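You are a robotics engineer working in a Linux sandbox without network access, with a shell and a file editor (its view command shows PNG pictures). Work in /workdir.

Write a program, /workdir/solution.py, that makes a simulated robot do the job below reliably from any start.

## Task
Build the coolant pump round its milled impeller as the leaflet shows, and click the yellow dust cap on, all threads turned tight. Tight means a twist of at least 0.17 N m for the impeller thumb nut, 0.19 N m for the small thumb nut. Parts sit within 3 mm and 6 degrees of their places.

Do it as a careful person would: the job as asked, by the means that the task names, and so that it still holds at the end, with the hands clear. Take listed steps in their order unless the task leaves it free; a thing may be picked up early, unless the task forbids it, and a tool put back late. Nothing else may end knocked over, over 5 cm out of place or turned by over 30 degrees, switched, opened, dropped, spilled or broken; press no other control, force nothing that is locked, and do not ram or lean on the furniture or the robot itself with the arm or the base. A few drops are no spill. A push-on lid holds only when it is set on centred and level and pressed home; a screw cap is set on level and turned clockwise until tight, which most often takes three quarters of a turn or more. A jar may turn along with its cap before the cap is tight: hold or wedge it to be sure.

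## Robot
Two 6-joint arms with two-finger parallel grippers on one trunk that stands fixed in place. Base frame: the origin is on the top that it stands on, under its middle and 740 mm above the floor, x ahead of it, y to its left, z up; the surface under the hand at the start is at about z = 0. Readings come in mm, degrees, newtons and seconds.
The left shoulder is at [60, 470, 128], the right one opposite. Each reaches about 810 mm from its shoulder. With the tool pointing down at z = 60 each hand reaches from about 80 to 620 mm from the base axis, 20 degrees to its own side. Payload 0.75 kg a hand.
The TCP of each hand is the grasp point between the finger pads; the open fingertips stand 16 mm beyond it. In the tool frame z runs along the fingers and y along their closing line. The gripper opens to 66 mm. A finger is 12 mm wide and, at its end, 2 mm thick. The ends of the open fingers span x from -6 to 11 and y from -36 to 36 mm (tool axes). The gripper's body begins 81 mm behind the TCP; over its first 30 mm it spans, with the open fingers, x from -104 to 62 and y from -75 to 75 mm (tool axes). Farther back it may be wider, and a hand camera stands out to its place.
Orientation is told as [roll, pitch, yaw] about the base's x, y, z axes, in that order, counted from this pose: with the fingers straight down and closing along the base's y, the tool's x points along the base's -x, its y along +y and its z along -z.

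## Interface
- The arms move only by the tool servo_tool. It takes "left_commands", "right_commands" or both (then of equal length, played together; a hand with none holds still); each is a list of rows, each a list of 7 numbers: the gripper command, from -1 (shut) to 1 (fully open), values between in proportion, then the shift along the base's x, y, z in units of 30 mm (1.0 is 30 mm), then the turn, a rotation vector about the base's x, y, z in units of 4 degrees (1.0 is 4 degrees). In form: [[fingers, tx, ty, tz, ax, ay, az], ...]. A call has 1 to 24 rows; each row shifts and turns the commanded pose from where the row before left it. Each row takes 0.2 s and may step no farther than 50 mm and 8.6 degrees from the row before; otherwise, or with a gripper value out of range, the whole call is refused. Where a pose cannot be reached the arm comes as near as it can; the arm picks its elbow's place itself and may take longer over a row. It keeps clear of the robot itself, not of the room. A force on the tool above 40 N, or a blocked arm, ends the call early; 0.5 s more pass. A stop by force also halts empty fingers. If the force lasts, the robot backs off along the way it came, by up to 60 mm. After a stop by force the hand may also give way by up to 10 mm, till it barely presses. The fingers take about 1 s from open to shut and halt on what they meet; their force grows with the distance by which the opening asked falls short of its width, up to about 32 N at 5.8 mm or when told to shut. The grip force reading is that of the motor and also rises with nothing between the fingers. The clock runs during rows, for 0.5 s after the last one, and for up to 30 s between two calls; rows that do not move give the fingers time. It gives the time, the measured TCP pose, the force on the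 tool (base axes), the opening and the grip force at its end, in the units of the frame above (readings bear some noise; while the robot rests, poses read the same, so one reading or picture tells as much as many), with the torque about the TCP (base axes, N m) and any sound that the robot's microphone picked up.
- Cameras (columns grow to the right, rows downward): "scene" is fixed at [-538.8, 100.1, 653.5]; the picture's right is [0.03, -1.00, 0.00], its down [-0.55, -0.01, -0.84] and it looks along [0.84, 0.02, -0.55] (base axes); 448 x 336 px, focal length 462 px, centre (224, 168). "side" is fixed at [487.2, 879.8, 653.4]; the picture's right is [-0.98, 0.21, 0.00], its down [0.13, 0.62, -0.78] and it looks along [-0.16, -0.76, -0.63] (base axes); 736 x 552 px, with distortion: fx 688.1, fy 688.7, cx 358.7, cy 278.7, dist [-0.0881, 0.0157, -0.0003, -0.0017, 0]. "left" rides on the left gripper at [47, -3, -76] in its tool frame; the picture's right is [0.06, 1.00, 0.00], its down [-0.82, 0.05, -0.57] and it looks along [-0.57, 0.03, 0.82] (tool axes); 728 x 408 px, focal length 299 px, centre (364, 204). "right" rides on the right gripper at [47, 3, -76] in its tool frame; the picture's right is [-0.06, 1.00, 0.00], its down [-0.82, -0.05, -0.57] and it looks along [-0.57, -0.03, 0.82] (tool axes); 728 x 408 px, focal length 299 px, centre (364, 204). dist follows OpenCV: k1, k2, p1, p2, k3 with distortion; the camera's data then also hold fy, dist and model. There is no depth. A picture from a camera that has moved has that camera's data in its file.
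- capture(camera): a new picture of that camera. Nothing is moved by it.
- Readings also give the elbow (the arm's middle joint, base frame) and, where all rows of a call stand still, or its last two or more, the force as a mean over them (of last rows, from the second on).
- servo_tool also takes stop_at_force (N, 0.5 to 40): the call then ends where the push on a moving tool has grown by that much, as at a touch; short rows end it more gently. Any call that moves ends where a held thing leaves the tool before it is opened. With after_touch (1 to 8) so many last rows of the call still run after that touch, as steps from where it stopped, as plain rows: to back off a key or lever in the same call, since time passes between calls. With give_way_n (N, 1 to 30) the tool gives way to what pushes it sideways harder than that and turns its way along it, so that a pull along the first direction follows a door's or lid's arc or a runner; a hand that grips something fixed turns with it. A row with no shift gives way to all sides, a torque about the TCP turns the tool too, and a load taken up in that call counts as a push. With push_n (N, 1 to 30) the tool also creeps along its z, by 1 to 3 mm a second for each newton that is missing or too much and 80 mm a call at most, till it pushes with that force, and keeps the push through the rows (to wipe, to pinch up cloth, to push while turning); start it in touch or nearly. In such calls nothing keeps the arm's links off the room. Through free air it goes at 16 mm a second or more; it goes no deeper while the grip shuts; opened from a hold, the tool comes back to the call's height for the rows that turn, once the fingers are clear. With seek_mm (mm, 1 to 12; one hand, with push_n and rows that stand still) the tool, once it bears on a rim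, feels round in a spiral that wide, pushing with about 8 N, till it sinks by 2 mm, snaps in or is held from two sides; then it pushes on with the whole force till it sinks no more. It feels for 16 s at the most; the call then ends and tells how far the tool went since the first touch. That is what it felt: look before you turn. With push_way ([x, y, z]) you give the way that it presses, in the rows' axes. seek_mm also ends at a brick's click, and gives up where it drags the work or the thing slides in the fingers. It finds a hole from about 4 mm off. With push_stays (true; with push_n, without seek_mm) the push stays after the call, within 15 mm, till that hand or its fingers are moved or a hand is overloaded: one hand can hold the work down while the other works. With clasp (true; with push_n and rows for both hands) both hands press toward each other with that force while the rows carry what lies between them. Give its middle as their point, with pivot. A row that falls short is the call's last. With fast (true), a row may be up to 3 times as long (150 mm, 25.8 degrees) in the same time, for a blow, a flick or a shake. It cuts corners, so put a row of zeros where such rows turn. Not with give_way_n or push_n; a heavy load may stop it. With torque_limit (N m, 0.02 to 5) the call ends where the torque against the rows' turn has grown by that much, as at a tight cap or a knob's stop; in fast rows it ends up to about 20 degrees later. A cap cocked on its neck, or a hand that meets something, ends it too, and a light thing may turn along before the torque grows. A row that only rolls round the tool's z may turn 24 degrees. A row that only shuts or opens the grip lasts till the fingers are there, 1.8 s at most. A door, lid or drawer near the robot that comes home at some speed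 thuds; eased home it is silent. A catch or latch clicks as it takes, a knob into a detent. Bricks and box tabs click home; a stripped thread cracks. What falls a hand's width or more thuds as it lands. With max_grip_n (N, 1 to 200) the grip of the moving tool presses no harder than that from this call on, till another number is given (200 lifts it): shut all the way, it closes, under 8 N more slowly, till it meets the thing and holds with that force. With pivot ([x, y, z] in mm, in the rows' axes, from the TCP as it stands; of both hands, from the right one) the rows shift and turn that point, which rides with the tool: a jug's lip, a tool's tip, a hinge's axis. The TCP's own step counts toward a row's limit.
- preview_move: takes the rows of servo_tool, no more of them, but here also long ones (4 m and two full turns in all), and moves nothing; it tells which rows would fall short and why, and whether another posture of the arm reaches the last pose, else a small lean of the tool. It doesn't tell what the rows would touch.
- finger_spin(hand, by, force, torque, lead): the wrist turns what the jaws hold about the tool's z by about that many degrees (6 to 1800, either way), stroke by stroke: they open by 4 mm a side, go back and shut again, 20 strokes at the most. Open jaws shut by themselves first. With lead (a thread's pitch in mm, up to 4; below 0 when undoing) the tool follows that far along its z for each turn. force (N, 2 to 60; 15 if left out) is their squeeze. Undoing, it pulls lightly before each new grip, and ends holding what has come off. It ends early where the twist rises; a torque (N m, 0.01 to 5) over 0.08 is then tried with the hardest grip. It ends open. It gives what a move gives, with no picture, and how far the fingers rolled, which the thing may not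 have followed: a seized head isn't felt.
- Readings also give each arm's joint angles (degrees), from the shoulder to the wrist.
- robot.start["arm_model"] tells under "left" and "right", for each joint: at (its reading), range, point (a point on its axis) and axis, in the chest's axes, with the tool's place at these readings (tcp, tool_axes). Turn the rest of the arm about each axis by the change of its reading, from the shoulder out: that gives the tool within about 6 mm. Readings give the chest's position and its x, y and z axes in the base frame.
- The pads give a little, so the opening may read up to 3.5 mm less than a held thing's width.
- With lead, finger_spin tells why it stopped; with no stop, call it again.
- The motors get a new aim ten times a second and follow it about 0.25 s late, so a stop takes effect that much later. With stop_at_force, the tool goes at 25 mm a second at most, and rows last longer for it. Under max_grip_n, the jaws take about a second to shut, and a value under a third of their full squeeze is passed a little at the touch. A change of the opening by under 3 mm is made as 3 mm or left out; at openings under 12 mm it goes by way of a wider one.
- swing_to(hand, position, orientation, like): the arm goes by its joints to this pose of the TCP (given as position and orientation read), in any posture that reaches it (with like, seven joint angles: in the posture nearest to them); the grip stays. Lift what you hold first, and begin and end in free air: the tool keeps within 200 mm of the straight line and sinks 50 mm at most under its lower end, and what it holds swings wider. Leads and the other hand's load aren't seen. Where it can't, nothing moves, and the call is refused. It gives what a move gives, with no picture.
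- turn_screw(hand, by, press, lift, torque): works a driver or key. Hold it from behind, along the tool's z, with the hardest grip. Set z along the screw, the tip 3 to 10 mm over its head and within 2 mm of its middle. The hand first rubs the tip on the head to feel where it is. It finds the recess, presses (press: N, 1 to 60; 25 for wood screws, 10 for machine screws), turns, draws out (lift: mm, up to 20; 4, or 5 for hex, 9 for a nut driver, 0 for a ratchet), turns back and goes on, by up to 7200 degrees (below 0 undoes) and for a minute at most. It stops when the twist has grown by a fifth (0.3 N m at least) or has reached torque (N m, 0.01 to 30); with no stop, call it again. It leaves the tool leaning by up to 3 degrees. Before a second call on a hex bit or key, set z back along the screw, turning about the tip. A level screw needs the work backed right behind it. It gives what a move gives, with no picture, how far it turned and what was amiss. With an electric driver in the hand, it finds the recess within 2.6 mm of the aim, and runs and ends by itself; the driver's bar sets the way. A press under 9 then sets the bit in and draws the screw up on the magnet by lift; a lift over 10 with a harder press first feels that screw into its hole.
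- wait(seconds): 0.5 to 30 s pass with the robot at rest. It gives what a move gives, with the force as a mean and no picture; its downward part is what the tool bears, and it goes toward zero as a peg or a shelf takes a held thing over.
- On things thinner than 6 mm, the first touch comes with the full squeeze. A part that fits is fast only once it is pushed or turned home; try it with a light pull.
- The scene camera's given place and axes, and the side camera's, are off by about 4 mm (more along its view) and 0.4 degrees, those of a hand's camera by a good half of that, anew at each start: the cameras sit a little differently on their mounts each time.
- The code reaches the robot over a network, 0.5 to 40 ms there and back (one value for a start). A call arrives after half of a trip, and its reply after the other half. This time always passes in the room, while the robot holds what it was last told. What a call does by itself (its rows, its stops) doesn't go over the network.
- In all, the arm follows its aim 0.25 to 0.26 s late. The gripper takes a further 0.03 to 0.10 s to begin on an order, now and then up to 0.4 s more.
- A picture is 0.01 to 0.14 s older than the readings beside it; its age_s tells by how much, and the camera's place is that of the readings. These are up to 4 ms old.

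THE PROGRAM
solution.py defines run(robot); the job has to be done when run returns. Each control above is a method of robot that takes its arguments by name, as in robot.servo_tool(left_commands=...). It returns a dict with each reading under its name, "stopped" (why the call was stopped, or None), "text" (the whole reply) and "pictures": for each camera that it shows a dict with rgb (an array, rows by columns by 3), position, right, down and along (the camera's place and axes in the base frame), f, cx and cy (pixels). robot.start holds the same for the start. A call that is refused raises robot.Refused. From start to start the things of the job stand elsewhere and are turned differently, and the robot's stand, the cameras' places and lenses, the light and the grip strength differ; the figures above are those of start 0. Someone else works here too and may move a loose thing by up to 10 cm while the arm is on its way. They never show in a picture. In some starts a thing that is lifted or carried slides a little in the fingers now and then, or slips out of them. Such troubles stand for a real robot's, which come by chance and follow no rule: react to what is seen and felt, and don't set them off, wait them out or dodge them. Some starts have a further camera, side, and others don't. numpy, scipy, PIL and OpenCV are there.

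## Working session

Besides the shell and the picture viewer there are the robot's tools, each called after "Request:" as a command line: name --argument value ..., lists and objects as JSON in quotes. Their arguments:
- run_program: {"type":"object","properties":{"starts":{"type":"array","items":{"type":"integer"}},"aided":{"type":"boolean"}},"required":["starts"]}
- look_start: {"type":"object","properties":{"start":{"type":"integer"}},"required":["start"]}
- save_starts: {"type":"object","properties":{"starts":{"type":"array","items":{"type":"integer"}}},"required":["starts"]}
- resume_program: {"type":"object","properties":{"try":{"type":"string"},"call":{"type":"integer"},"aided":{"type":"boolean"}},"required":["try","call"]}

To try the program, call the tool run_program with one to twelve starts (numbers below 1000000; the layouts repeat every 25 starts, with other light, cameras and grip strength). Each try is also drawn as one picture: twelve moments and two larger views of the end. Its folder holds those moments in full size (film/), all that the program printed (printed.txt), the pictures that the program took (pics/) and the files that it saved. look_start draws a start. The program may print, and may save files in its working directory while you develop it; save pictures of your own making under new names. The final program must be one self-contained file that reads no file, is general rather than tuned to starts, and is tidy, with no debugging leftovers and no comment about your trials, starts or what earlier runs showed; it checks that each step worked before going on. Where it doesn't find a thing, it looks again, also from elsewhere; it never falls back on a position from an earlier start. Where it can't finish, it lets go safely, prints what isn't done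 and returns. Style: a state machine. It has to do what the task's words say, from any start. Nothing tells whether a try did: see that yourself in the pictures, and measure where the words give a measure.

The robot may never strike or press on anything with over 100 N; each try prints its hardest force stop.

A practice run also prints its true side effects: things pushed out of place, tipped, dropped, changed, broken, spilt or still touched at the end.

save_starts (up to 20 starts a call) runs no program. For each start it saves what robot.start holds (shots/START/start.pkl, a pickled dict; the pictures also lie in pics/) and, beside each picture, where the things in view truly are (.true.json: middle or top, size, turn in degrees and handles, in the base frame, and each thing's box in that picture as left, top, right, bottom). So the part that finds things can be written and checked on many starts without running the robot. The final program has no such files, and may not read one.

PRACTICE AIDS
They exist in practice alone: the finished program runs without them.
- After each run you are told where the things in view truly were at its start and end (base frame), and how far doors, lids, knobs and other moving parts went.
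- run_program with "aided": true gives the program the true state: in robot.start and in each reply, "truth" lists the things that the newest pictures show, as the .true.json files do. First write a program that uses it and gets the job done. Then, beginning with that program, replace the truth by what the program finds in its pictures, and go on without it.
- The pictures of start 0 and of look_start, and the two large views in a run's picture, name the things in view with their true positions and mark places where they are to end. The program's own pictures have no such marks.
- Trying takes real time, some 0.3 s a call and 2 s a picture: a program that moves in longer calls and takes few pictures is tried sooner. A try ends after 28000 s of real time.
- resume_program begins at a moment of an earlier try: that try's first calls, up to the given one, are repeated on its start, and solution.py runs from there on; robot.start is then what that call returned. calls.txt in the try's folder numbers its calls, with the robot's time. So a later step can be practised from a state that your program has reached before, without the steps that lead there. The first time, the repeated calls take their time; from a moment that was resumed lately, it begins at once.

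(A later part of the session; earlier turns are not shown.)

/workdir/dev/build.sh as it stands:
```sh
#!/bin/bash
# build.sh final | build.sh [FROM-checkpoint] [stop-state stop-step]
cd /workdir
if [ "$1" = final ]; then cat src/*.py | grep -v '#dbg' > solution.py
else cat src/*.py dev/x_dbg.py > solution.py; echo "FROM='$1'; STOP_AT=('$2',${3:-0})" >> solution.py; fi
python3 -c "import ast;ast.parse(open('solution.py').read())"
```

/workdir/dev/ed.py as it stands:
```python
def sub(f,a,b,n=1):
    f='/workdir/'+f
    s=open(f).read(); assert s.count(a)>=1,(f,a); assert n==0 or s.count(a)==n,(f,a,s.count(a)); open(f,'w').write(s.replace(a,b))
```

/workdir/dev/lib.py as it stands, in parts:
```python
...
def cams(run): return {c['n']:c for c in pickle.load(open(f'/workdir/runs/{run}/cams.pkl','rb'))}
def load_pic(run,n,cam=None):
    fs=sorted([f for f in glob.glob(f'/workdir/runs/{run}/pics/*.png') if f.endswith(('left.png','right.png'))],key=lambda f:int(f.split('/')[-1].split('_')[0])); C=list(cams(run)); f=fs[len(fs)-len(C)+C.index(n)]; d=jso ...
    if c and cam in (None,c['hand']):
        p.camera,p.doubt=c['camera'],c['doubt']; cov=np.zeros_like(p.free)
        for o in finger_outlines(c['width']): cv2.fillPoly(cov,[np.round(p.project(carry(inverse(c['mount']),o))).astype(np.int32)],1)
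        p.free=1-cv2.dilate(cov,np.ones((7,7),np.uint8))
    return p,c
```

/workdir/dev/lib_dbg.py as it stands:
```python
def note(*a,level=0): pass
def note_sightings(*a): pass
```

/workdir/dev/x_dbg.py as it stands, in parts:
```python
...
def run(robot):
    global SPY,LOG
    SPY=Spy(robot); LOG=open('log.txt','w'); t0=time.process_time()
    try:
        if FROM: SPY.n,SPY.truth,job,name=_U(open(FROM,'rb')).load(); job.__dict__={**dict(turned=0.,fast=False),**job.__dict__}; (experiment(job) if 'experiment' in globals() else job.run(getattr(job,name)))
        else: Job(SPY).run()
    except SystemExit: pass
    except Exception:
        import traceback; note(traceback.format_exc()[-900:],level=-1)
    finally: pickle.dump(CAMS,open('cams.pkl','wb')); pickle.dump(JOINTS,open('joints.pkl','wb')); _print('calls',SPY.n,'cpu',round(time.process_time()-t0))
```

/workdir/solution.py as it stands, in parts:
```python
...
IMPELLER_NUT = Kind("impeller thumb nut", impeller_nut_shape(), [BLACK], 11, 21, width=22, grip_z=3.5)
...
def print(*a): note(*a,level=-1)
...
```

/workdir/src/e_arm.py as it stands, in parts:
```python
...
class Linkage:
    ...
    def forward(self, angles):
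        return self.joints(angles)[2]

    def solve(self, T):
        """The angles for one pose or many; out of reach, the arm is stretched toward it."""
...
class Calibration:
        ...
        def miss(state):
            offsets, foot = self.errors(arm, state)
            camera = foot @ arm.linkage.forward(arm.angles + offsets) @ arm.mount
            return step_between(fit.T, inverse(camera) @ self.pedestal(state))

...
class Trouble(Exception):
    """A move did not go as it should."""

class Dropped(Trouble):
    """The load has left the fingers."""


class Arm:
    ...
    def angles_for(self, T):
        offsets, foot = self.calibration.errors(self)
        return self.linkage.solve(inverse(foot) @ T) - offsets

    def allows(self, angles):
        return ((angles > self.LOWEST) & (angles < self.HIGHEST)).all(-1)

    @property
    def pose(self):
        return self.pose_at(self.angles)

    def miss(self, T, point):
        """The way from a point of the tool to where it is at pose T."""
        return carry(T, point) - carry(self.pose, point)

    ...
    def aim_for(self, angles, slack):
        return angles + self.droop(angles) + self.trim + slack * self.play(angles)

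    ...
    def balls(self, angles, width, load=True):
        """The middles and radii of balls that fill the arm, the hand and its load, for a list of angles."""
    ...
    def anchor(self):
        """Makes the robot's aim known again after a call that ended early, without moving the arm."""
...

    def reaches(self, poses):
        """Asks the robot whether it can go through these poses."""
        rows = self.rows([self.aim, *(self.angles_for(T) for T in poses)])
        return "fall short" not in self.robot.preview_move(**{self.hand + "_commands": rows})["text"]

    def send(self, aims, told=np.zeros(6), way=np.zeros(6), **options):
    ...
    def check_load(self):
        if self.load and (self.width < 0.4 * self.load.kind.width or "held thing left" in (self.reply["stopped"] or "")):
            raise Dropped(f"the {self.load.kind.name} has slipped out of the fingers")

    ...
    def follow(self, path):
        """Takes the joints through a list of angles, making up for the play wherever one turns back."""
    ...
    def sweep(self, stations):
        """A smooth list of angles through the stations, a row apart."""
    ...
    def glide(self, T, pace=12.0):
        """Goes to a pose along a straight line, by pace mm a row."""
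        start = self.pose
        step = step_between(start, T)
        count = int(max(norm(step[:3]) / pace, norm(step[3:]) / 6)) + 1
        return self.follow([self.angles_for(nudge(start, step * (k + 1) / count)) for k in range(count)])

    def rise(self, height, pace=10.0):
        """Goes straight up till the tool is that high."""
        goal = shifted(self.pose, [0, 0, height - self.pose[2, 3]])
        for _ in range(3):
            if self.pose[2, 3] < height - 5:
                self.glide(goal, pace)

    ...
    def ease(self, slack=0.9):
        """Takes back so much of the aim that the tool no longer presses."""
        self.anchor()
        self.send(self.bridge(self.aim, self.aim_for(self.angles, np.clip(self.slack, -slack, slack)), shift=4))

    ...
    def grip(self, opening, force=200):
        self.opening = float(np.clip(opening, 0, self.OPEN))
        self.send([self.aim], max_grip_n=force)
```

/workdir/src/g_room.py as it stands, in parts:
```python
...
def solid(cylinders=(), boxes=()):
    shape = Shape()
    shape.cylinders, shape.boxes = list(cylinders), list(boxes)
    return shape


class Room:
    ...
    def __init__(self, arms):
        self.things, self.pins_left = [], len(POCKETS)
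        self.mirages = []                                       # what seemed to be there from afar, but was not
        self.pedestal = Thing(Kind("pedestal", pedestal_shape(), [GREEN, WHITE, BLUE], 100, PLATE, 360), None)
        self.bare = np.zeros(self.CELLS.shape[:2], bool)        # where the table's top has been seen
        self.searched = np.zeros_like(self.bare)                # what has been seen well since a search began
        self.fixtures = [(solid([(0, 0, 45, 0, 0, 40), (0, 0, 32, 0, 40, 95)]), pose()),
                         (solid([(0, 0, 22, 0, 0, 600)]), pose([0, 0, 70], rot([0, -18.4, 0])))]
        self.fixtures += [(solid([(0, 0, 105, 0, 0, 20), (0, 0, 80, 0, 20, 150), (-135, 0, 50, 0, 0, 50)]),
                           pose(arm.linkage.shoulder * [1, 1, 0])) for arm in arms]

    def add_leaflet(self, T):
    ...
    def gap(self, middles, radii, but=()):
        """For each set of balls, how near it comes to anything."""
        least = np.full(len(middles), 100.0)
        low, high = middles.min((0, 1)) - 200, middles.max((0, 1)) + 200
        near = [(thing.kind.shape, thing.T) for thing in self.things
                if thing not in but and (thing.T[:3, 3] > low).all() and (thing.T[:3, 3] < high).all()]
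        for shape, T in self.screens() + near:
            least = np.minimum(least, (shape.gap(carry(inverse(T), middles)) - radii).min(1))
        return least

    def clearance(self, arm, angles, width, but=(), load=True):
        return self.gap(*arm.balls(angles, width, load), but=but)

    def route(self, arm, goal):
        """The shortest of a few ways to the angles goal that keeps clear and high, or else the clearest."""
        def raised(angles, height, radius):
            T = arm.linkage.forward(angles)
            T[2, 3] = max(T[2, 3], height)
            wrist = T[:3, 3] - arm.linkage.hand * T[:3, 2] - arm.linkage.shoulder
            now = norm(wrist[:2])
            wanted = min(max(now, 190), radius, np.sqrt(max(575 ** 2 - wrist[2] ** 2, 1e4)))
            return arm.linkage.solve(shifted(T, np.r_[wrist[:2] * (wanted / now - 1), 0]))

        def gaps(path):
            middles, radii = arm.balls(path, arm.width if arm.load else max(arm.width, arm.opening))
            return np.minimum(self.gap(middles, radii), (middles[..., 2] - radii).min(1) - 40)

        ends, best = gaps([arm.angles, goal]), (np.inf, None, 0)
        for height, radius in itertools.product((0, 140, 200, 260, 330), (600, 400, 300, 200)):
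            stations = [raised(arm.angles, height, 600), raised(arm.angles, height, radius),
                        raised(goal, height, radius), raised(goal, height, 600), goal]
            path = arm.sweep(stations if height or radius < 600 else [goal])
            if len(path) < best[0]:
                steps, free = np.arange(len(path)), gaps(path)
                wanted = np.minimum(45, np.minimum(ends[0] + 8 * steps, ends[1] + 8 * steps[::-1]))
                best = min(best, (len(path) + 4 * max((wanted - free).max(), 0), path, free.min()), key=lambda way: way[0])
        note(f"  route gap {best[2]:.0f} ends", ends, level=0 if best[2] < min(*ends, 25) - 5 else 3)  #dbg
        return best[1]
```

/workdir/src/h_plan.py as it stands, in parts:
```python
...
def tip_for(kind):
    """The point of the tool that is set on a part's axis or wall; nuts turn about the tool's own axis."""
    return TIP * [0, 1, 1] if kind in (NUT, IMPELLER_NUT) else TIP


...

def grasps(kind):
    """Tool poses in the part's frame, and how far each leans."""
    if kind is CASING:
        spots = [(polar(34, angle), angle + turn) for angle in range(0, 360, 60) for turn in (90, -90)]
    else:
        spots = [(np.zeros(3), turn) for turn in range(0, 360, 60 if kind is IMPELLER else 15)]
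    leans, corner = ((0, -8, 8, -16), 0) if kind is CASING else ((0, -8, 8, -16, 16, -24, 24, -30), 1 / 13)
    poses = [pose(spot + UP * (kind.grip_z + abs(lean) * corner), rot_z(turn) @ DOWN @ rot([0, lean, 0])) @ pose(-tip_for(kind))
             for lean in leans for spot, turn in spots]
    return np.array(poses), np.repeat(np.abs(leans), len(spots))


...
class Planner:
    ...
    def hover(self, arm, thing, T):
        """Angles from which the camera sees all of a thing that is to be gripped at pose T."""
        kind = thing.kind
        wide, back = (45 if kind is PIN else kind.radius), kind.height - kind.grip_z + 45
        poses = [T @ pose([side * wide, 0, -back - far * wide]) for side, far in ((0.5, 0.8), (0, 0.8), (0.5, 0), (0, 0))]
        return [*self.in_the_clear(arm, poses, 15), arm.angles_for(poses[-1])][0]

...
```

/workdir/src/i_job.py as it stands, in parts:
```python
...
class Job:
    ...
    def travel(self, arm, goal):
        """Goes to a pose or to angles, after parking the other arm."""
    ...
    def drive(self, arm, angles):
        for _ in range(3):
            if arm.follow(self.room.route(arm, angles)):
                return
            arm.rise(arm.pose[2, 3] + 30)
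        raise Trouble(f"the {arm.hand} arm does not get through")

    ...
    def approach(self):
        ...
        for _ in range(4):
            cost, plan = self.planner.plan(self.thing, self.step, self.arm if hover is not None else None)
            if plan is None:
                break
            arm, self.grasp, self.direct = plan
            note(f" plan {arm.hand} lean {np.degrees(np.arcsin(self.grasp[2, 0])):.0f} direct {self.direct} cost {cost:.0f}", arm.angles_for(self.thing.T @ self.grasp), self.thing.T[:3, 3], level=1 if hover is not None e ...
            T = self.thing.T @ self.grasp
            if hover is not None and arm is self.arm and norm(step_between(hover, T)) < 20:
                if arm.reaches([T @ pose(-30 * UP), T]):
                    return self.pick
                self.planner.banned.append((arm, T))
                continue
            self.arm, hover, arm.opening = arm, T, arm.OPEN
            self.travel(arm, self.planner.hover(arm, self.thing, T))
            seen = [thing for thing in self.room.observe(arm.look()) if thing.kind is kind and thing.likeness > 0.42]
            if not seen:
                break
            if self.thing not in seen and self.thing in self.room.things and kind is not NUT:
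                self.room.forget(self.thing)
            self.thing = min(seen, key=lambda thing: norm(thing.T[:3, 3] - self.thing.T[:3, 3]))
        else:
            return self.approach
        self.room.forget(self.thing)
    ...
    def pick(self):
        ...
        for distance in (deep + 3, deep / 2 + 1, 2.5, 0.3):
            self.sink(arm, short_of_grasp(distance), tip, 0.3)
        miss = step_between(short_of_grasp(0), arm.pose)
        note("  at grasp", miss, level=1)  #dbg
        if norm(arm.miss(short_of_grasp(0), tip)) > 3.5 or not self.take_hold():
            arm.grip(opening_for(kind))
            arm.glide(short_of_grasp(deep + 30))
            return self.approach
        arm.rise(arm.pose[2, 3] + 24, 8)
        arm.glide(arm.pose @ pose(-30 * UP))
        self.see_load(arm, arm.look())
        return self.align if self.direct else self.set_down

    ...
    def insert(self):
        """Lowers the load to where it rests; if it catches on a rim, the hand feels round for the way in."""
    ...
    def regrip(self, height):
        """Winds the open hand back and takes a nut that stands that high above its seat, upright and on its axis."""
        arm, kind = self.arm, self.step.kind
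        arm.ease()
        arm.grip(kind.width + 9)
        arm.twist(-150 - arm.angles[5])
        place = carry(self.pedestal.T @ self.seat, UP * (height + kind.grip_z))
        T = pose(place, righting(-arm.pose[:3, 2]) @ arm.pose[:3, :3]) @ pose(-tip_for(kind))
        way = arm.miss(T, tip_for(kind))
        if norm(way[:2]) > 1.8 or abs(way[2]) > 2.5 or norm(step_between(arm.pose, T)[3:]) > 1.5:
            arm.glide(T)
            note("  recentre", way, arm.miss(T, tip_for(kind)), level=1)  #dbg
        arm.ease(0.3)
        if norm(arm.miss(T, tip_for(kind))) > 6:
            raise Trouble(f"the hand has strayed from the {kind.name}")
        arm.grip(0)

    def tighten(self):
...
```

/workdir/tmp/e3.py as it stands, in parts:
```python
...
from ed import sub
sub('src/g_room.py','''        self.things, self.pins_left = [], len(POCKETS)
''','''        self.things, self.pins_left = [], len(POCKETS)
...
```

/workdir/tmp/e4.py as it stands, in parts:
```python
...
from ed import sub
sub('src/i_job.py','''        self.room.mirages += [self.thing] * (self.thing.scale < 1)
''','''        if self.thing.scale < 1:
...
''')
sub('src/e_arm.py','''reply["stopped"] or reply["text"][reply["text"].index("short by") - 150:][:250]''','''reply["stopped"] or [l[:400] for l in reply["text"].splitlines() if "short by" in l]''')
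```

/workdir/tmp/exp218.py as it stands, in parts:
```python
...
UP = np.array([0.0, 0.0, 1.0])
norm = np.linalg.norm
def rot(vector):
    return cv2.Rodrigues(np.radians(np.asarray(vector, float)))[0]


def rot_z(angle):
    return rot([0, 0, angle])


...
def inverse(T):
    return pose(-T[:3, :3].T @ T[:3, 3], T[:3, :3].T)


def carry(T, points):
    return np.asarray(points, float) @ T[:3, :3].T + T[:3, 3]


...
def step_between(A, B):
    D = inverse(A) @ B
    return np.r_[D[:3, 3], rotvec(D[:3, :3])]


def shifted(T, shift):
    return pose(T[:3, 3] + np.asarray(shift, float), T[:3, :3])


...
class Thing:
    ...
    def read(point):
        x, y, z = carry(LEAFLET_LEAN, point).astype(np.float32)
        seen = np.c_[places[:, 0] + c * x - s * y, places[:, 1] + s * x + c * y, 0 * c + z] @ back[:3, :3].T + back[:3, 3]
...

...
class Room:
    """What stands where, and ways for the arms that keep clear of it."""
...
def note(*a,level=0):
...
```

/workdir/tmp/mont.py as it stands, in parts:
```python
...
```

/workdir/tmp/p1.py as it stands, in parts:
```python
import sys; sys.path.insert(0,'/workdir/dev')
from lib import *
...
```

```bash
cd /workdir && tar czf bak/v4.tgz src dev && cat > tmp/e1.py <<'EOF'
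import sys; sys.path.insert(0,'/workdir/dev')
from ed import sub
g='src/g_room.py'
sub(g,'''        self.fixtures = [(solid([(0, 0, 45, 0, 0, 40), (0, 0, 32, 0, 40, 95)]), pose()),
                         (solid([(0, 0, 22, 0, 0, 600)]), pose([0, 0, 70], rot([0, -18.4, 0])))]
        self.fixtures += [(solid([(0, 0, 105, 0, 0, 20), (0, 0, 80, 0, 20, 150), (-135, 0, 50, 0, 0, 50)]),
                           pose(arm.linkage.shoulder * [1, 1, 0])) for arm in arms]
''','''        mast, feet = pose([0, 0, 70], rot([0, -18.4, 0])), [pose(arm.linkage.shoulder * [1, 1, 0]) for arm in arms]
        self.fixtures = [(solid([(0, 0, 45, 0, 0, 40), (0, 0, 32, 0, 40, 95)]), pose()), (solid([(0, 0, 22, 0, 0, 600)]), mast)]
        self.fixtures += [(solid([(0, 0, 105, 0, 0, 20), (0, 0, 80, 0, 20, 150), (-135, 0, 50, 0, 0, 50)]), T) for T in feet]
        self.berth = [(solid([(0, 0, 32, 0, 0, 600)]), mast)]   # about what the robot keeps free round itself
        self.berth += [(solid([(0, 0, 116, 0, 0, 92)], [(-100, 0, 0, 95, 66, 0, 97)]), T) for T in feet]
        self.dice = np.random.default_rng(0)
''')
sub(g,'''            least = np.minimum(least, (shape.gap(carry(inverse(T), middles)) - radii).min(1))
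        return least
''','''            least = np.minimum(least, (shape.gap(carry(inverse(T), middles)) - radii).min(1))
        for shape, T in self.berth:
            gap = (shape.gap(carry(inverse(T), middles)) - radii).min(1)
            least = np.minimum(least, np.maximum(gap, gap / 5))
        return least
''')
s=open('/workdir/'+g).read()
i=s.index('    def route(self')
s=s[:i]+'''    def routes(self, arm, goal):
        """Ways to the angles goal, the short, high and clear ones first. At a tight end, they begin with a sidestep."""
        def raised(angles, height, radius):
            T = arm.linkage.forward(angles)
            T[2, 3] = max(T[2, 3], height)
            wrist = T[:3, 3] - arm.linkage.hand * T[:3, 2] - arm.linkage.shoulder
            now = norm(wrist[:2])
            wanted = min(max(now, 190), radius, np.sqrt(max(575 ** 2 - wrist[2] ** 2, 1e4)))
            return arm.linkage.solve(shifted(T, np.r_[wrist[:2] * (wanted / now - 1), 0]))

        def sidestep(angles, gap):
            if gap > 45 and self.dice.random() < 0.7:
                return angles
            T, (x, y, z, turn) = arm.linkage.forward(angles), self.dice.uniform([-70, -70, 0, -60], [70, 70, 60, 60])
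            aside = arm.linkage.solve(pose(T[:3, 3] + (x, y, z), rot_z(turn) @ T[:3, :3]))
            return aside if arm.allows(aside) and abs(aside[5] - angles[5]) < 120 else angles

        def gaps(path):
            middles, radii = arm.balls(path, arm.width if arm.load else max(arm.width, arm.opening))
            return np.minimum(self.gap(middles, radii), (middles[..., 2] - radii).min(1) - 40)

        def way(first, last, height, radius):
            between = [raised(first, height, 600), raised(first, height, radius), raised(last, height, radius), raised(last, height, 600)]
            path = arm.sweep([first, *between * bool(height or radius < 600), last, goal])
            steps, free = np.arange(len(path)), gaps(path)
            wanted = np.minimum(45, np.minimum(ends[0] + 8 * steps, ends[1] + 8 * steps[::-1]))
            return len(path) + 4 * max((wanted - free).max(), 0), free.min(), path

        ends, shapes = gaps([arm.angles, goal]), list(itertools.product((0, 140, 200, 260, 330), (600, 400, 300, 200)))
        ways = sorted((way(arm.angles, goal, *shape) for shape in shapes), key=lambda w: w[0])
        note(f"  route gap {ways[0][1]:.0f} ends", ends, level=0 if ways[0][1] < min(*ends, 25) - 3 else 3)  #dbg
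        yield from (path for _, least, path in ways[:3] if least > min(*ends, 25) - 3)
        ways += [way(sidestep(arm.angles, ends[0]), sidestep(goal, ends[1]), *shape) for shape in shapes * 12]
        note("  detours", [(round(w[0]), round(w[1])) for w in sorted(ways, key=lambda w: w[0])[:4]])  #dbg
        yield from (path for _, _, path in sorted(ways, key=lambda w: w[0])[:10])
'''
open('/workdir/'+g,'w').write(s)
e='src/e_arm.py'
sub(e,'''        return ((angles > self.LOWEST) & (angles < self.HIGHEST)).all(-1)
''','''        return ((angles > self.LOWEST) & (angles < self.HIGHEST)).all(-1) & (angles[..., 2] < 177 + 0.41 * angles[..., 1])
''')
sub(e,'''    def reaches(self, poses):
        """Asks the robot whether it can go through these poses."""
        rows = self.rows([self.aim, *(self.angles_for(T) for T in poses)])
        return "fall short" not in self.robot.preview_move(**{self.hand + "_commands": rows})["text"]
''','''    def reaches(self, path):
        """Asks the robot whether it can go through a list of angles."""
        self.anchor()
        path = np.array([self.angles, *path])[np.unique(np.linspace(0, len(path), 25).round().astype(int))]
        rows = self.rows([self.aim, *(self.aim_for(b, np.sign(b - a)) for a, b in zip(path, path[1:]))])
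        text = self.robot.preview_move(**{self.hand + "_commands": rows})["text"]
        if "fall short" in text: note("  preview", text[:260].replace("\\n", " "))  #dbg
        return "fall short" not in text
''')
sub(e,'''class Dropped(Trouble):
    """The load has left the fingers."""
''','''class NoWay(Trouble):
    """The robot's own body or its joints bar every way to a pose."""
''')
sub(e,'raise Dropped(','raise Trouble(')
j='src/i_job.py'
sub(j,'''            if arm.follow(self.room.route(arm, angles)):
                return
            arm.rise(arm.pose[2, 3] + 30)
''','''            path = next(filter(arm.reaches, self.room.routes(arm, angles)), None)
            if path is None:
                raise NoWay(f"the {arm.hand} arm finds no way")
            if arm.follow(path):
                return
            if arm.reply["stopped"]:
                arm.rise(arm.pose[2, 3] + 30)
''')
sub(j,'''                if arm.reaches([T @ pose(-30 * UP), T]):
                    return self.pick
                self.planner.banned.append((arm, T))
                continue
            self.arm, hover, arm.opening = arm, T, arm.OPEN
            self.travel(arm, self.planner.hover(arm, self.thing, T))
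''','''                if arm.reaches(arm.angles_for(np.array([T @ pose(-30 * UP), T, *lift_off(T)]))):
                    return self.pick
                self.planner.banned.append((arm, T))
                continue
            self.arm, hover, arm.opening = arm, T, arm.OPEN
            try:
                self.travel(arm, self.planner.hover(arm, self.thing, T))
            except NoWay:
                self.planner.banned.append((arm, T))
                return self.approach
''')
sub(j,'''        arm.rise(arm.pose[2, 3] + 24, 8)
        arm.glide(arm.pose @ pose(-30 * UP))
''','''        for T in lift_off(arm.pose):
            arm.glide(T, 8)
''')
sub('src/h_plan.py','''def grasps(kind):''','''def lift_off(T):
    """From a grasp, the tool goes straight up till the part is free, and then back along its axis."""
    return shifted(T, 24 * UP), shifted(T, 24 * UP) @ pose(-30 * UP)


def grasps(kind):''')
sub(j,'''        way = arm.miss(T, tip_for(kind))
        if norm(way[:2]) > 1.8 or abs(way[2]) > 2.5 or norm(step_between(arm.pose, T)[3:]) > 1.5:
            arm.glide(T)
            note("  recentre", way, arm.miss(T, tip_for(kind)), level=1)  #dbg
        arm.ease(0.3)
        if norm(arm.miss(T, tip_for(kind))) > 6:
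            raise Trouble(f"the hand has strayed from the {kind.name}")
        arm.grip(0)
''','''        for aside, above, lean in ((1.8, 2.5, 1.5), (3, 4, 3), (3.5, 4.5, 3), (4.5, 6, 4)):
            way = arm.miss(T, tip_for(kind))
            if norm(way[:2]) < aside and abs(way[2]) < above and norm(step_between(arm.pose, T)[3:]) < lean:
                arm.ease(0.3)
                return arm.grip(0)
            arm.glide(T)
            arm.ease(0.3)
            note("  recentre", way, arm.miss(T, tip_for(kind)), level=1)  #dbg
        raise Trouble(f"the hand has strayed from the {kind.name}")
''')
EOF
python3 tmp/e1.py && dev/build.sh && grep -n "Dropped" src/*.py; cat tmp/p1.py
```

```text
import sys; sys.path.insert(0,'/workdir/dev')
from lib import *
TR=pickle.load(open('/workdir/tmp/truth.pkl','rb'))
class R_:
    def __init__(s,n): s.start=pickle.load(open(f'/workdir/shots/{n}/start.pkl','rb'))
def world(n):
    r=R_(n); cal=Calibration(); arms=[Arm(r,h,cal) for h in MOUNTS]; room=Room(arms)
    for a in arms: a.view=a.mounted(Picture(r.start['pictures'][a.hand]))
    t=[t for t in TR[n] if t['name']=='leaflet'][0]; room.add_leaflet(pose([*t['centre'][:2],0],rot_z(t['yaw']))@pose([0,-96,0]))
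    pic=Picture(r.start['pictures']['scene']); tp=[t for t in TR[n] if t['name']=='pump pedestal']
    room.pedestal.T=pose([*tp[0]['centre'][:2],0],rot_z(tp[0]['yaw'])) if tp else sightings(pic,[room.pedestal.kind],room.fixtures)[0].T
    room.observe(pic); room.observe(Picture(r.start['pictures']['side'])); room.things=[]
    for t in TR[n]:
        if t['name'] in KINDS: room.things.append(Thing(KINDS[t['name']],pose([*t['centre'][:2],t['foot_top_z'][0]],rot_z(t['yaw']))))
    return r,arms,room,Planner(arms,room)
if __name__=='__main__':
  for n in range(25):
    r,arms,room,P=world(n); out=[]; t0=time.time()
    for st in STEPS:
        c=[t for t in room.things if t.kind is st.kind]
        if not c: out.append('  ?    '); continue
        th=c[0]; cost,pl=P.plan(th,st); room.forget(th)
        if pl is None: out.append('NONE%s'%th.T[:2,3]); continue
        arm,G,direct=pl; s='%s%+3.0f:%2.0f'%(arm.hand[0],np.degrees(np.arcsin(G[2,0])),cost)
        if not direct:
            arm.load,arm.held=th,inverse(G); T=P.resting_place(arm,st); arm.load=None
            if T is None: s+='>NOREST'
            else:
                th.T=T; cost,pl=P.plan(th,st); s+='>%s%s%.0f'%(pl[0].hand[0],'' if pl[2] else '!!',cost)
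        out.append(s); k=room.pedestal.kind; seat=st.seats[0]; k.shape=k.shape.joined(st.kind.shape,bearing(seat[:3,0]),seat[2,3],seat[:2,3],.5)
    print('%2d'%n,' '.join(out),'%.0fs'%(time.time()-t0))
```

```bash
cd /workdir && python3 - <<'EOF'
import sys; sys.path.insert(0,'/workdir/dev')
from ed import sub
sub('dev/x_dbg.py',"job.__dict__={**dict(turned=0.,fast=False),**job.__dict__};","job.__dict__={**dict(turned=0.,fast=False),**job.__dict__}; job.room.__dict__={**Room(job.arms).__dict__,**job.room.__dict__};")
EOF
ls runs/020_start205/ck_6* runs/020_start218/ck_5*; dev/lg 020_start218 0 | grep -E "^\[(49|50|51|52|53)[0-9]\]" | head -30; dev/lg 020_start205 0 | grep -E "^\[(60|61|62)[0-9]\]" | head; dev/build.sh /workdir/runs/020_start218/ck_514.pkl next_step 9
```

```text
runs/020_start205/ck_614.pkl
runs/020_start205/ck_615.pkl
runs/020_start205/ck_626.pkl
runs/020_start205/ck_637.pkl
runs/020_start205/ck_648.pkl
runs/020_start205/ck_659.pkl
runs/020_start205/ck_670.pkl
runs/020_start205/ck_681.pkl
runs/020_start218/ck_513.pkl
runs/020_start218/ck_514.pkl
runs/020_start218/ck_517.pkl
runs/020_start218/ck_52.pkl
runs/020_start218/ck_530.pkl
runs/020_start218/ck_553.pkl
runs/020_start218/ck_559.pkl
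runs/020_start218/ck_583.pkl
runs/020_start218/ck_589.pkl
[510] == release small thumb nut t=596
[513] == check small thumb nut t=599
[514]  CHECK small thumb nut share 0.79 n 55 [0.5 0.6 0.7 0.1 1.3 0. ] seat 0.79 others 0.34
[514]    truth small thumb nut [ 0.  52.3 96. ] [88.0, 104.0] tilt 0 ped [276.0, 120.0] -135.00
[514] == next_step small thumb nut t=0
[514] == find small thumb nut t=0
[514] == approach small thumb nut t=0
[514]  plan left lean 0 direct True cost 4 [-112.6   25.    96.4   -0.5   60.9  -26.1] [-109.9   65.4   -0.6]
[514]   route gap 7 ends [21.1 12.6]
[517] == pick small thumb nut t=0
[530] == align small thumb nut t=0
[530]   route gap -7 ends [-0.4 36.3]
[531]   stopped: 1, 23.8]
[533]   stopped: 9, 23.7]
[535]   stopped: 6, 23.8]
[537]   stopped: 5, 23.7]
[537]   route gap -9 ends [ 1.2 36.3]
[539]   stopped: 4, 23.7]
[611] == release small thumb nut t=749
[614] == check small thumb nut t=753
[615]  CHECK small thumb nut share 0.76 n 54 [ 0.5 -0.3  1.1 -0.7  1.  -0. ] seat 0.76 others 0.75
[615]    truth small thumb nut [-45.3 -26.9  96. ] [88.0, 104.0] tilt 0 ped [276.0, 50.0] -135.00
[615] == next_step small thumb nut t=0
[615] == find small thumb nut t=0
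[615] == approach small thumb nut t=0
[615]  plan right lean 0 direct True cost 14 [ 44.6 -27.3 159.3  -2.3  48.1 -32.3] [ 160.9 -373.9   -0.7]
[618]   stopped: .4]
[621]   stopped: .2]
```

```bash
cd /workdir && dev/build.sh /workdir/runs/020_start218/ck_514.pkl insert 9
```

```text
(no output)
```

Request:
resume_program --try "020_start218" --call 514 --aided true

```text
start 218: the program ran to its end; ended at 637 s after 30 calls; force stops 0; side effects: pm nut1 is still touched; picture: runs/023_start218/film.png
truly, at the start (base frame, mm): shaft seal middle [363.0, 42.0, 5.0], turned 71.0 degrees; bronze spacer middle [226.0, 304.0, 5.0], turned -177.0 degrees; milled impeller middle [487.0, 365.0, 16.0], turned -42.0 degrees; dowel pin middle [26.0, -88.0, 24.0], turned -128.0 degrees; dowel pin middle [-5.0, -127.0, 24.0], turned -128.0 degrees; pump casing middle [401.0, 501.0, 20.0], turned 69.0 degrees; inlet cover middle [212.0, -52.0, 19.0], turned 61.0 degrees; impeller thumb nut middle [409.0, 218.0, 11.0], turned 31.0 degrees; dust cap middle [152.0, 56.0, 7.0], turned -122.0 degrees; small thumb nut middle [246.0, 240.0, 8.0], turned -71.0 degrees; small thumb nut middle [-104.0, 57.0, 8.0], turned -118.0 degrees; small thumb nut middle [16.0, -183.0, 8.0], turned 167.0 degrees; pump pedestal middle [276.0, 120.0, 51.0], turned -135.0 degrees; leaflet middle [475.0, -148.0, 133.0], turned -139.0 degrees; dowel holder middle [10.0, -107.0, 10.0], turned -128.0 degrees
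truly, at the end (base frame, mm): shaft seal middle [276.0, 120.0, 44.0], turned 84.0 degrees; bronze spacer middle [275.0, 120.0, 53.0], turned 164.0 degrees; milled impeller middle [276.0, 120.0, 73.0], turned -77.0 degrees; dowel pin middle [326.0, 134.0, 46.0], turned -90.0 degrees; dowel pin middle [239.0, 157.0, 46.0], turned -93.0 degrees; pump casing middle [274.0, 118.0, 60.0], turned -135.0 degrees; inlet cover middle [279.0, 131.0, 99.0], turned -15.0 degrees; impeller thumb nut middle [276.0, 120.0, 99.0], turned 64.0 degrees; dust cap middle [152.0, 56.0, 7.0], turned -122.0 degrees; small thumb nut middle [246.0, 240.0, 8.0], turned -71.0 degrees; small thumb nut middle [291.0, 171.0, 110.0], turned 47.0 degrees; small thumb nut middle [313.0, 83.0, 96.0], turned 165.0 degrees; pump pedestal middle [276.0, 120.0, 51.0], turned -135.0 degrees; leaflet middle [475.0, -148.0, 133.0], turned -139.0 degrees; dowel holder middle [13.0, -108.0, 10.0], turned -126.0 degrees
calls 544 cpu 11
```

```bash
cd /workdir && W=330 dev/lg 023_start218 1; dev/build.sh /workdir/runs/020_start205/ck_615.pkl insert 9
```

```text
[514] == next_step small thumb nut t=599
[514] == find small thumb nut t=599
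[514] == approach small thumb nut t=599
[514]  plan left lean 0 direct True cost 6 [-112.6   25.    96.4   -0.5   60.9   63.9] [-109.9   65.4   -0.6]
[517]   sees small-nut -98,55 0.74/2.0
[517]  plan left lean 0 direct True cost 14 [-110.7   25.7   94.8   -0.4   61.6   65.8] [-98.3  54.9   0.4]
[518] == pick small thumb nut t=0
[522]   spot share 0.79 [ 0.7  0.2  0.1 -0.   0.1 -0. ]
[526]   at grasp [-0.  -0.2  0.2 -0.1  0.1  0.2]
[528]   load share 0.77 [ 0.3  0.  -0.1 -0.1  0.8 -0. ] w 24.00
[531]   load share 0.77 [ 0.  -0.   0.2 -0.   0.7 -0. ] w 24.00
[531] == align small thumb nut t=0
[531]   overview [116.9 144.4  97.8 115.2  96.3  96.5  71.   71.7]
[535]   load share 0.67 [-0.  -0.  -0.2 -0.  -0.3  0. ] w 24.00
[535]   pedestal True share 0.69 n 117 [ 1.  -0.3  0.3 -0.2 -0.1  0.2]
[540]   pedestal True share 0.69 n 82 [-0.2 -1.1  0.1 -0.5 -0.  -0.2]
[542]   load share 0.63 [-0.  0.  0.  0.  0. -0.] w 24.00
[544]   off 2 [ 0.8  0.9 -0.2] [ 0.   0.  -0.2]
[544] == insert small thumb nut t=0
```

Request:
resume_program --try "020_start205" --call 615 --aided true

```text
start 205: the program ran to its end; ended at 835 s after 72 calls; force stops 0; side effects: pm nut2 is still touched; picture: runs/024_start205/film.png
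truly, at the start (base frame, mm): shaft seal middle [155.0, 83.0, 5.0], turned -108.0 degrees; bronze spacer middle [302.0, 204.0, 5.0], turned -140.0 degrees; milled impeller middle [566.0, 344.0, 16.0], turned 26.0 degrees; dowel pin middle [72.0, -86.0, 24.0], turned -150.0 degrees; dowel pin middle [29.0, -111.0, 24.0], turned -150.0 degrees; pump casing middle [447.0, 125.0, 20.0], turned -148.0 degrees; inlet cover middle [218.0, -160.0, 19.0], turned 33.0 degrees; impeller thumb nut middle [512.0, 246.0, 11.0], turned -142.0 degrees; dust cap middle [-101.0, -232.0, 7.0], turned -60.0 degrees; small thumb nut middle [130.0, -231.0, 8.0], turned -75.0 degrees; small thumb nut middle [150.0, 147.0, 8.0], turned -58.0 degrees; small thumb nut middle [155.0, -367.0, 8.0], turned 24.0 degrees; leaflet middle [587.0, -129.0, 133.0], turned -141.0 degrees
truly, at the end (base frame, mm): pump casing middle [275.0, 47.0, 60.0], turned -135.0 degrees; inlet cover middle [284.0, 40.0, 99.0], turned -135.0 degrees; impeller thumb nut middle [276.0, 50.0, 99.0], turned 177.0 degrees; dust cap middle [-101.0, -232.0, 7.0], turned -60.0 degrees; small thumb nut middle [313.0, 12.0, 96.0], turned -18.0 degrees; small thumb nut middle [289.0, 101.0, 96.0], turned -16.0 degrees; small thumb nut middle [224.0, 35.0, 111.0], turned 132.0 degrees; pump pedestal middle [276.0, 50.0, 51.0], turned -135.0 degrees; dowel holder middle [51.0, -100.0, 10.0], turned -150.0 degrees; leaflet middle [587.0, -129.0, 133.0], turned -141.0 degrees
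calls 687 cpu 23
```

```bash
cd /workdir && W=330 dev/lg 024_start205 1; (timeout 560 python3 tmp/p1.py > tmp/p1.out 2>&1 &)
```

```text
[615] == next_step small thumb nut t=753
[615] == find small thumb nut t=753
[615] == approach small thumb nut t=753
[615]  plan right lean 0 direct True cost 31 [ 44.6 -27.3 159.3  -2.3  48.1 -17.3] [ 160.9 -373.9   -0.7]
[621]   sees small-nut 157,-367 0.76/1.9
[621]  plan right lean 0 direct True cost 24 [ 47.8 -27.3 158.8  -2.3  48.6 -14. ] [ 156.5 -367.1    1.1]
[622]   preview right hand would fall short: row 2 (row 2: the arm would meet the robot's body; short by 17.0 mm and 0.0 degrees; another posture of the arm reaches the last pose)
[622]  plan right lean 0 direct True cost 25 [ 47.8 -27.3 158.8  -2.3  48.6  16. ] [ 156.5 -367.1    1.1]
[625]   sees small-nut 156,-367 0.78/1.9
[625]  plan right lean 0 direct True cost 23 [ 47.9 -27.4 158.7  -2.3  48.8  16.1] [ 156.4 -366.8    1.8]
[626]   preview right hand would fall short: row 2 (row 2: the arm would meet the robot's body; short by 24.0 mm and 0.0 degrees; another posture of the arm reaches the last pose)
[626] == approach small thumb nut t=0
[626]  plan right lean 8 direct False cost 33 [ 47.6 -19.9 153.8  -2.   54.2   0.6] [ 156.4 -366.8    1.8]
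[629]   sees small-nut 156,-367 0.80/1.8
[629]  plan right lean 8 direct False cost 29 [ 47.6 -19.9 153.8  -2.   54.1   0.6] [ 156.3 -366.9    1.7]
[630] == pick small thumb nut t=0
[634]   spot share 0.80 [ 0.   0.5  0.  -0.  -0.   0. ]
[638]   at grasp [ 0.1  0.1 -0.5  0.2 -0.   0.5]
[640]   load share 0.81 [ 0.2  0.2  0.1  0.1 -0.1  0. ] w 23.60
[643]   load share 0.72 [ 0.1  0.   0.1  0.  -0.1  0. ] w 23.60
[643] == set_down small thumb nut t=0
[646]   load share 0.76 [-0.1 -0.1  0.2  0.3 -0.4  0. ] w 23.60
[652]   lower 3.00 [0.  0.  1.4] [0.4, 2.3, 13.7]
[652]   set down at [133.2 -16.3   1.4] 13.70
[655] == approach small thumb nut t=803
[655]  plan left lean 0 direct True cost 2 [-81.5  33.7  79.9  -0.5  67.3  -6.4] [133.2 -16.3   0. ]
[661]   sees small-nut 133,-17 0.75/1.8
[661]  plan left lean 0 direct True cost -2 [-81.5  33.8  79.5  -0.5  67.6  -6.4] [133.3 -17.4   0.6]
[662] == pick small thumb nut t=0
[666]   spot share 0.77 [ 0.  -0.   0.4 -0.1 -0.   0. ]
[670]   at grasp [-0.1  0.1  0.1  0.1 -0.2  0. ]
[672]   load share 0.78 [-0.1  0.   0.  -0.9 -0.2 -0. ] w 23.60
[675]   load share 0.71 [ 0.  -0.  -0.1  0.1  0.   0. ] w 23.60
[675] == align small thumb nut t=0
[675]   overview [133.4 137.6  91.1 100.1  94.1  84.1 114.2 106.1]
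[678]   load share 0.79 [ 0.  -0.1 -0.2  0.1  0.   0. ] w 23.60
[678]   pedestal True share 0.66 n 123 [-0.4 -0.7 -0.5 -0.3  0.5  0.1]
[683]   pedestal True share 0.67 n 96 [-0.7 -0.1  0.  -0.1  0.6  0.1]
[685]   load share 0.84 [ 0.1 -0.1 -0.  -0.3 -0.1 -0. ] w 23.60
[687]   off 2 [0.1 0.1 0.5] [ 0.2 -0.1  0. ]
[687] == insert small thumb nut t=0
```

```bash
cd /workdir && for r in 019_start103 020_start214 020_start217; do echo "== $r"; W=260 dev/lg $r 1 | grep -n -B14 -A8 -E "slipped" | cut -d: -f2- | head -60; done
```

```text
== 019_start103
148-[231]   pedestal True share 0.55 n 164 [ 0.1 -0.1 -0.   0.  -0.   0.1]
149-[231]  CHECK impeller share 0.52 n 65 [-0.  -0.1 -0.2 -0.   0.  -0.6] seat 0.52 others 0.34
150-[231]    truth milled impeller [ 0.7  0.7 73. ] [58.0, 89.0] tilt 0 ped [276.0, 50.0] -135.00
151-[231] == next_step impeller thumb nut t=0
152-[231] == find impeller thumb nut t=0
153-[231] == approach impeller thumb nut t=0
154-[231]  plan left lean 0 direct True cost 3 [-26.1  13.8 114.8   1.1  51.8  -6.6] [387.1 312.7  -1.8]
155-[233]   sees impeller-nut 388,313 0.54/1.8
156-[233]  plan left lean 0 direct True cost -1 [-26.   13.8 114.8   1.1  51.8  -6.6] [387.6 313.   -1.7]
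157-[234] == pick impeller thumb nut t=0
158-[238]   spot share 0.61 [ 0.   0.   0.5  0.  -0.1 -0. ]
159-[242]   at grasp [ 0.5  0.1 -0.4  0.1 -0.4 -0.5]
160-[244]   load share 0.47 [ 0.1  0.   0.1 -0.2 -0.  -0. ] w 20.60
 stopped in row 7 (left hand): the held thing left the tool; the commanded pose is now the measured one
[245] Trouble: the impeller thumb nut has slipped out of the fingers
163-[245] == recover impeller thumb nut t=262
164-[247] == find impeller thumb nut t=265
165-[247] == search impeller thumb nut t=265
166-[251]   sees casing-casing 424,179 0.84/0.3, inlet-cover 231,-249 0.70/0.3, impeller-nut 392,332 0.56/0.3, dust-cap -41,-148 0.41/0.3
167-[251]   sees dowel-holder 144,-116 0.82/0.6, casing-casing 427,176 0.77/0.5, small-nut 24,-219 0.84/0.7, small-nut 157,92 0.80/0.6, dust-cap -45,-160 0.75/0.7, inlet-cover 232,-259 0.51/0.6, impeller-nut 395,328 0.58/0.5
168-[251] == find impeller thumb nut t=0
169-[251] == approach impeller thumb nut t=0
170-[251]  plan left lean 0 direct True cost 3 [-23.5  13.8 114.5   1.1  52.1  -4. ] [395.2 327.5  -0.4]
== 020_start214
170-[264] == next_step impeller thumb nut t=0
171-[264] == find impeller thumb nut t=0
172-[264] == approach impeller thumb nut t=0
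173-[264]  plan right lean 0 direct True cost 3 [ 49.6  22.1 100.8  -0.4  56.9   2.3] [ 335.2 -153.1   -0.4]
174-[268]   sees casing-casing 437,80 0.89/1.0, impeller-nut 334,-152 0.68/1.8
175-[268]  plan right lean 0 direct True cost -1 [ 49.8  22.3 100.8  -0.4  56.7   2.5] [ 334.1 -151.7   -1.8]
176-[269] == pick impeller thumb nut t=0
177-[273]   spot share 0.74 [-0.7 -0.5  0.7 -0.1 -0.1  0. ]
178-[277]   at grasp [ 0.5  0.2  0.5  0.   0.5 -0.3]
179-[279]   load share 0.62 [ 0.1 -0.   0.4 -0.2 -0.  -0. ] w 20.90
180-[282]   load share 0.65 [-0.  -0.1  0.2 -0.  -0.1 -0. ] w 20.90
181-[282] == align impeller thumb nut t=0
182-[282]   overview [ 99.3 123.1  90.4  84.8  95.4  87.4  78.6  80.8]
 stopped in row 5 (right hand): the held thing left the tool; the commanded pose is now the measured one
[283] Trouble: the impeller thumb nut has slipped out of the fingers
185-[283] == recover impeller thumb nut t=302
186-[286] == carry_on impeller thumb nut t=305
187-[286] == check impeller thumb nut t=305
188-[287]   pedestal True share 0.69 n 175 [ 0.4 -0.7 -1.3 -0.5  0.1  0.1]
189-[287]  CHECK impeller thumb nut share 0.16 n 35 [ 0.3 -0.3  0.2  0.3  0.2  0. ] seat 0.16 others 0.22
190-[289]   pedestal True share 0.82 n 201 [ 0.6 -2.6 -0.3 -0.2  0.3  0.4]
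191-[289]  CHECK impeller thumb nut share 0.38 n 49 [-0.7  0.5  1.6  0.1 -0.5 -0. ] seat 0.26 others 0.23
192-[291]   pedestal True share 0.80 n 203 [-1.8  2.1 -0.6 -0.2  0.2 -0.3]
== 020_start217
152-[244]   load share 0.75 [ 0.  -0.  -0.  -0.1 -0.  -0. ] w 20.70
153-[244] == set_down impeller thumb nut t=0
154-[246]   load share 0.69 [-0.   0.   0.  -0.1  0.  -0. ] w 20.70
155-[252]   lower 3.00 [0.  0.  0.3] [-0.3, 2.5, 13.4]
156-[252]   set down at [167.4 194.6   0.3] 13.40
157-[255] == approach impeller thumb nut t=264
158-[255]  plan left lean 0 direct True cost 3 [-69.8   3.6 129.8   3.2  48.3   3.3] [167.4 194.6   0. ]
159-[257]   sees dust-cap 162,13 0.95/1.1, impeller-nut 168,195 0.71/1.8
160-[257]  plan left lean 0 direct True cost -1 [-69.6   3.6 129.9   3.2  48.1   3.5] [168.2 195.1  -0.6]
161-[258] == pick impeller thumb nut t=0
162-[262]   spot share 0.72 [ 0.2 -0.1  0.5 -0.   0.  -0. ]
163-[266]   at grasp [ 0.5  0.1 -1.1 -0.2  0.2 -0.1]
164-[268]   load share 0.64 [-0.1  0.3 -0.  -0.4  0.1 -0. ] w 20.70
 stopped in row 4 (left hand): the held thing left the tool; the commanded pose is now the measured one
[269] Trouble: the impeller thumb nut has slipped out of the fingers
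167-[269] == recover impeller thumb nut t=279
168-[272] == carry_on impeller thumb nut t=284
169-[272] == find impeller thumb nut t=284
170-[272] == search impeller thumb nut t=284
171-[275]   sees dowel-holder 144,-146 0.86/0.4, casing-casing 163,322 0.80/0.3, small-nut 43,-180 0.89/0.4, small-nut -63,-59 0.86/0.4, small-nut 60,-107 0.85/0.4, inlet-cover 263,-86 0.63/0.3, impeller-nut 163,199 0.51/0.3, dowel-holder 614,500 0.35/0.3, dust-ca
172-[275]   sees casing-casing 161,323 0.91/0.5, dowel-holder 142,-149 0.90/0.7, inlet-cover 260,-89 0.83/0.6, dust-cap 157,16 0.85/0.6, small-nut -66,-61 0.80/0.7, small-nut 57,-109 0.79/0.7, small-nut 40,-182 0.77/0.7, impeller-nut 161,197 0.61/0.5
173-[275] == find impeller thumb nut t=0
174-[275] == approach impeller thumb nut t=0
--
210-[361]   pedestal True share 0.64 n 158 [-0.3 -0.1  0.2  0.  -0.1 -0.2]
211-[361]  CHECK impeller thumb nut share 0.76 n 39 [-0.3 -0.1 -0.3  0.8  0.1  0. ] seat 0.76 others 0.60
212-[361]    truth impeller thumb nut [ 0.  0. 99.] [89.0, 110.0] tilt 0 ped [276.0, 120.0] -135.00
213-[361] == next_step casing t=0
214-[361] == find casing t=0
215-[361] == approach casing t=0
216-[361]  plan left lean 0 direct True cost 11 [ -51.5  -15.   145.2    3.2   51.3 -114.5] [161.5 322.6  -4.9]
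217-[364]   sees casing-casing 164,317 0.83/1.3
218-[364]  plan left lean 0 direct True cost 7 [ -52.   -14.4  143.8    3.2   52.2 -115.2] [163.8 316.6  -1.2]
219-[365] == pick casing t=0
220-[369]   spot share 0.91 [ 0.4  0.3  0.5 -0.1  0.3  0.1]
221-[373]   at grasp [-0.5 -0.4 -0.1 -0.1 -0.2 -0.2]
222-[375]   load share 0.92 [ 0.4 -0.1 -0.1 -0.   0.3 -0.2] w 7.80
 stopped in row 3 (left hand): the held thing left the tool; the commanded pose is now the measured one
[377] Trouble: the casing has slipped out of the fingers
225-[377] == recover casing t=434
226-[380] == carry_on casing t=437
227-[380] == find casing t=437
228-[380] == search casing t=437
229-[383]   sees dowel-holder 144,-146 0.86/0.4, casing-casing 192,305 0.80/0.3, small-nut 43,-180 0.88/0.4, small-nut -63,-59 0.86/0.4, small-nut 60,-107 0.85/0.4, inlet-cover 263,-86 0.63/0.3, dust-cap 158,19 0.42/0.3
230-[383]   sees casing-casing 190,305 0.90/0.5, dowel-holder 142,-149 0.90/0.7, inlet-cover 260,-89 0.83/0.6, dust-cap 157,16 0.83/0.6, small-nut -66,-61 0.80/0.7, small-nut 57,-109 0.80/0.7, small-nut 40,-182 0.77/0.7
231-[383] == find casing t=0
232-[383] == approach casing t=0
```

```bash
cd /workdir && cat tmp/p1.out; ls runs/020_start217/ck_2*; dev/build.sh /workdir/runs/020_start217/ck_255.pkl 2>&1 | head -1; ls runs/020_start217; grep -E "^ *(26[0-9]|27[0-2])" runs/020_start217/calls.txt | cut -c1-220
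```

```text
runs/020_start217/ck_202.pkl
runs/020_start217/ck_213.pkl
runs/020_start217/ck_227.pkl
runs/020_start217/ck_228.pkl
runs/020_start217/ck_231.pkl
runs/020_start217/ck_244.pkl
runs/020_start217/ck_258.pkl
runs/020_start217/ck_269.pkl
runs/020_start217/ck_279.pkl
runs/020_start217/ck_28.pkl
runs/020_start217/ck_292.pkl
calls.txt
cams.pkl
ck_0.pkl
ck_111.pkl
ck_112.pkl
ck_115.pkl
ck_128.pkl
ck_139.pkl
ck_147.pkl
ck_148.pkl
ck_151.pkl
ck_164.pkl
ck_175.pkl
ck_185.pkl
ck_186.pkl
ck_189.pkl
ck_202.pkl
ck_213.pkl
ck_227.pkl
ck_228.pkl
ck_231.pkl
ck_244.pkl
ck_258.pkl
ck_269.pkl
ck_279.pkl
ck_28.pkl
ck_292.pkl
ck_303.pkl
ck_305.pkl
ck_360.pkl
ck_361.pkl
ck_365.pkl
ck_377.pkl
ck_387.pkl
ck_400.pkl
ck_41.pkl
ck_413.pkl
ck_424.pkl
ck_445.pkl
ck_446.pkl
ck_449.pkl
ck_458.pkl
ck_471.pkl
ck_484.pkl
ck_497.pkl
ck_498.pkl
ck_503.pkl
ck_516.pkl
ck_52.pkl
ck_532.pkl
ck_545.pkl
ck_556.pkl
ck_559.pkl
ck_614.pkl
ck_615.pkl
ck_621.pkl
ck_634.pkl
ck_651.pkl
ck_664.pkl
ck_676.pkl
ck_679.pkl
ck_69.pkl
ck_70.pkl
ck_73.pkl
ck_733.pkl
ck_734.pkl
ck_739.pkl
ck_752.pkl
ck_768.pkl
ck_781.pkl
ck_792.pkl
ck_795.pkl
ck_849.pkl
ck_850.pkl
ck_853.pkl
ck_86.pkl
ck_866.pkl
ck_877.pkl
ck_886.pkl
ck_887.pkl
ck_97.pkl
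film
film.png
joints.pkl
log.txt
pics
printed.txt
solution.py
260 267.9 s servo_tool
261 269.4 s servo_tool
262 269.4 s capture
263 270.6 s servo_tool
264 271.9 s servo_tool
265 273.0 s servo_tool
266 273.7 s servo_tool
267 274.8 s servo_tool
268 274.8 s capture
269 279.3 s servo_tool
270 280.2 s servo_tool
271 280.9 s swing_to
272 283.6 s servo_tool
```

```bash
cd /workdir && dev/build.sh /workdir/runs/020_start217/ck_258.pkl insert 5 && cat >> solution.py <<'EOF'

IMPELLER_NUT.squeeze=14
EOF
python3 - <<'EOF'
import sys; sys.path.insert(0,'/workdir/dev')
from lib import *
C=cams('020_start217'); print([n for n in C if 255<n<300])
a,_=load_pic('020_start217',268); b,_=load_pic('020_start217',262)
cv2.imwrite('/workdir/tmp/a.png',np.hstack([cv2.resize(p.rgb[130:330,250:480,::-1],None,fx=3,fy=3,interpolation=cv2.INTER_CUBIC) for p in (b,a)]))
EOF
```

```text
[257, 262, 268, 278, 283, 289, 292, 294, 299]
```

Request:
resume_program --try "020_start217" --call 258 --aided true

```text
start 217: the program ran to its end; ended at 325 s after 49 calls; force stops 0; side effects: pm spinner is still touched; picture: runs/025_start217/film.png
truly, at the start (base frame, mm): shaft seal middle [182.0, 194.0, 5.0], turned -40.0 degrees; bronze spacer middle [268.0, 282.0, 5.0], turned 159.0 degrees; milled impeller middle [573.0, 370.0, 16.0], turned 24.0 degrees; dowel pin middle [164.0, -136.0, 24.0], turned -151.0 degrees; dowel pin middle [121.0, -160.0, 24.0], turned -151.0 degrees; pump casing middle [161.0, 321.0, 20.0], turned 31.0 degrees; inlet cover middle [268.0, -81.0, 19.0], turned -42.0 degrees; impeller thumb nut middle [518.0, 96.0, 11.0], turned 70.0 degrees; dust cap middle [158.0, 16.0, 7.0], turned -131.0 degrees; small thumb nut middle [58.0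, -110.0, 8.0], turned -148.0 degrees; small thumb nut middle [-66.0, -62.0, 8.0], turned -110.0 degrees; small thumb nut middle [41.0, -183.0, 8.0], turned -6.0 degrees; leaflet middle [479.0, -179.0, 133.0], turned -141.0 degrees; pump pedestal middle [276.0, 120.0, 51.0], turned -135.0 degrees; dowel holder middle [142.0, -148.0, 10.0], turned -151.0 degrees
truly, at the end (base frame, mm): shaft seal middle [276.0, 120.0, 44.0], turned -75.0 degrees; bronze spacer middle [276.0, 120.0, 53.0], turned 144.0 degrees; milled impeller middle [276.0, 120.0, 73.0], turned -15.0 degrees; dowel pin middle [326.0, 134.0, 46.0], turned -134.0 degrees; dowel pin middle [239.0, 157.0, 46.0], turned -120.0 degrees; pump casing middle [161.0, 321.0, 20.0], turned 31.0 degrees; inlet cover middle [268.0, -81.0, 19.0], turned -42.0 degrees; impeller thumb nut middle [274.0, 119.0, 110.0], turned 136.0 degrees; dust cap middle [158.0, 16.0, 7.0], turned -131.0 degrees; small thumb nut middle [58.0, -110.0, 8.0], turned -148.0 degrees; small thumb nut middle [-66.0, -62.0, 8.0], turned -110.0 degrees; small thumb nut middle [41.0, -183.0, 8.0], turned -6.0 degrees; pump pedestal middle [276.0, 120.0, 51.0], turned -135.0 degrees; dowel holder middle [143.0, -150.0, 10.0], turned -152.0 degrees; leaflet middle [479.0, -179.0, 133.0], turned -141.0 degrees
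[269] Trouble: the impeller thumb nut has slipped out of the fingers
calls 307 cpu 16
```

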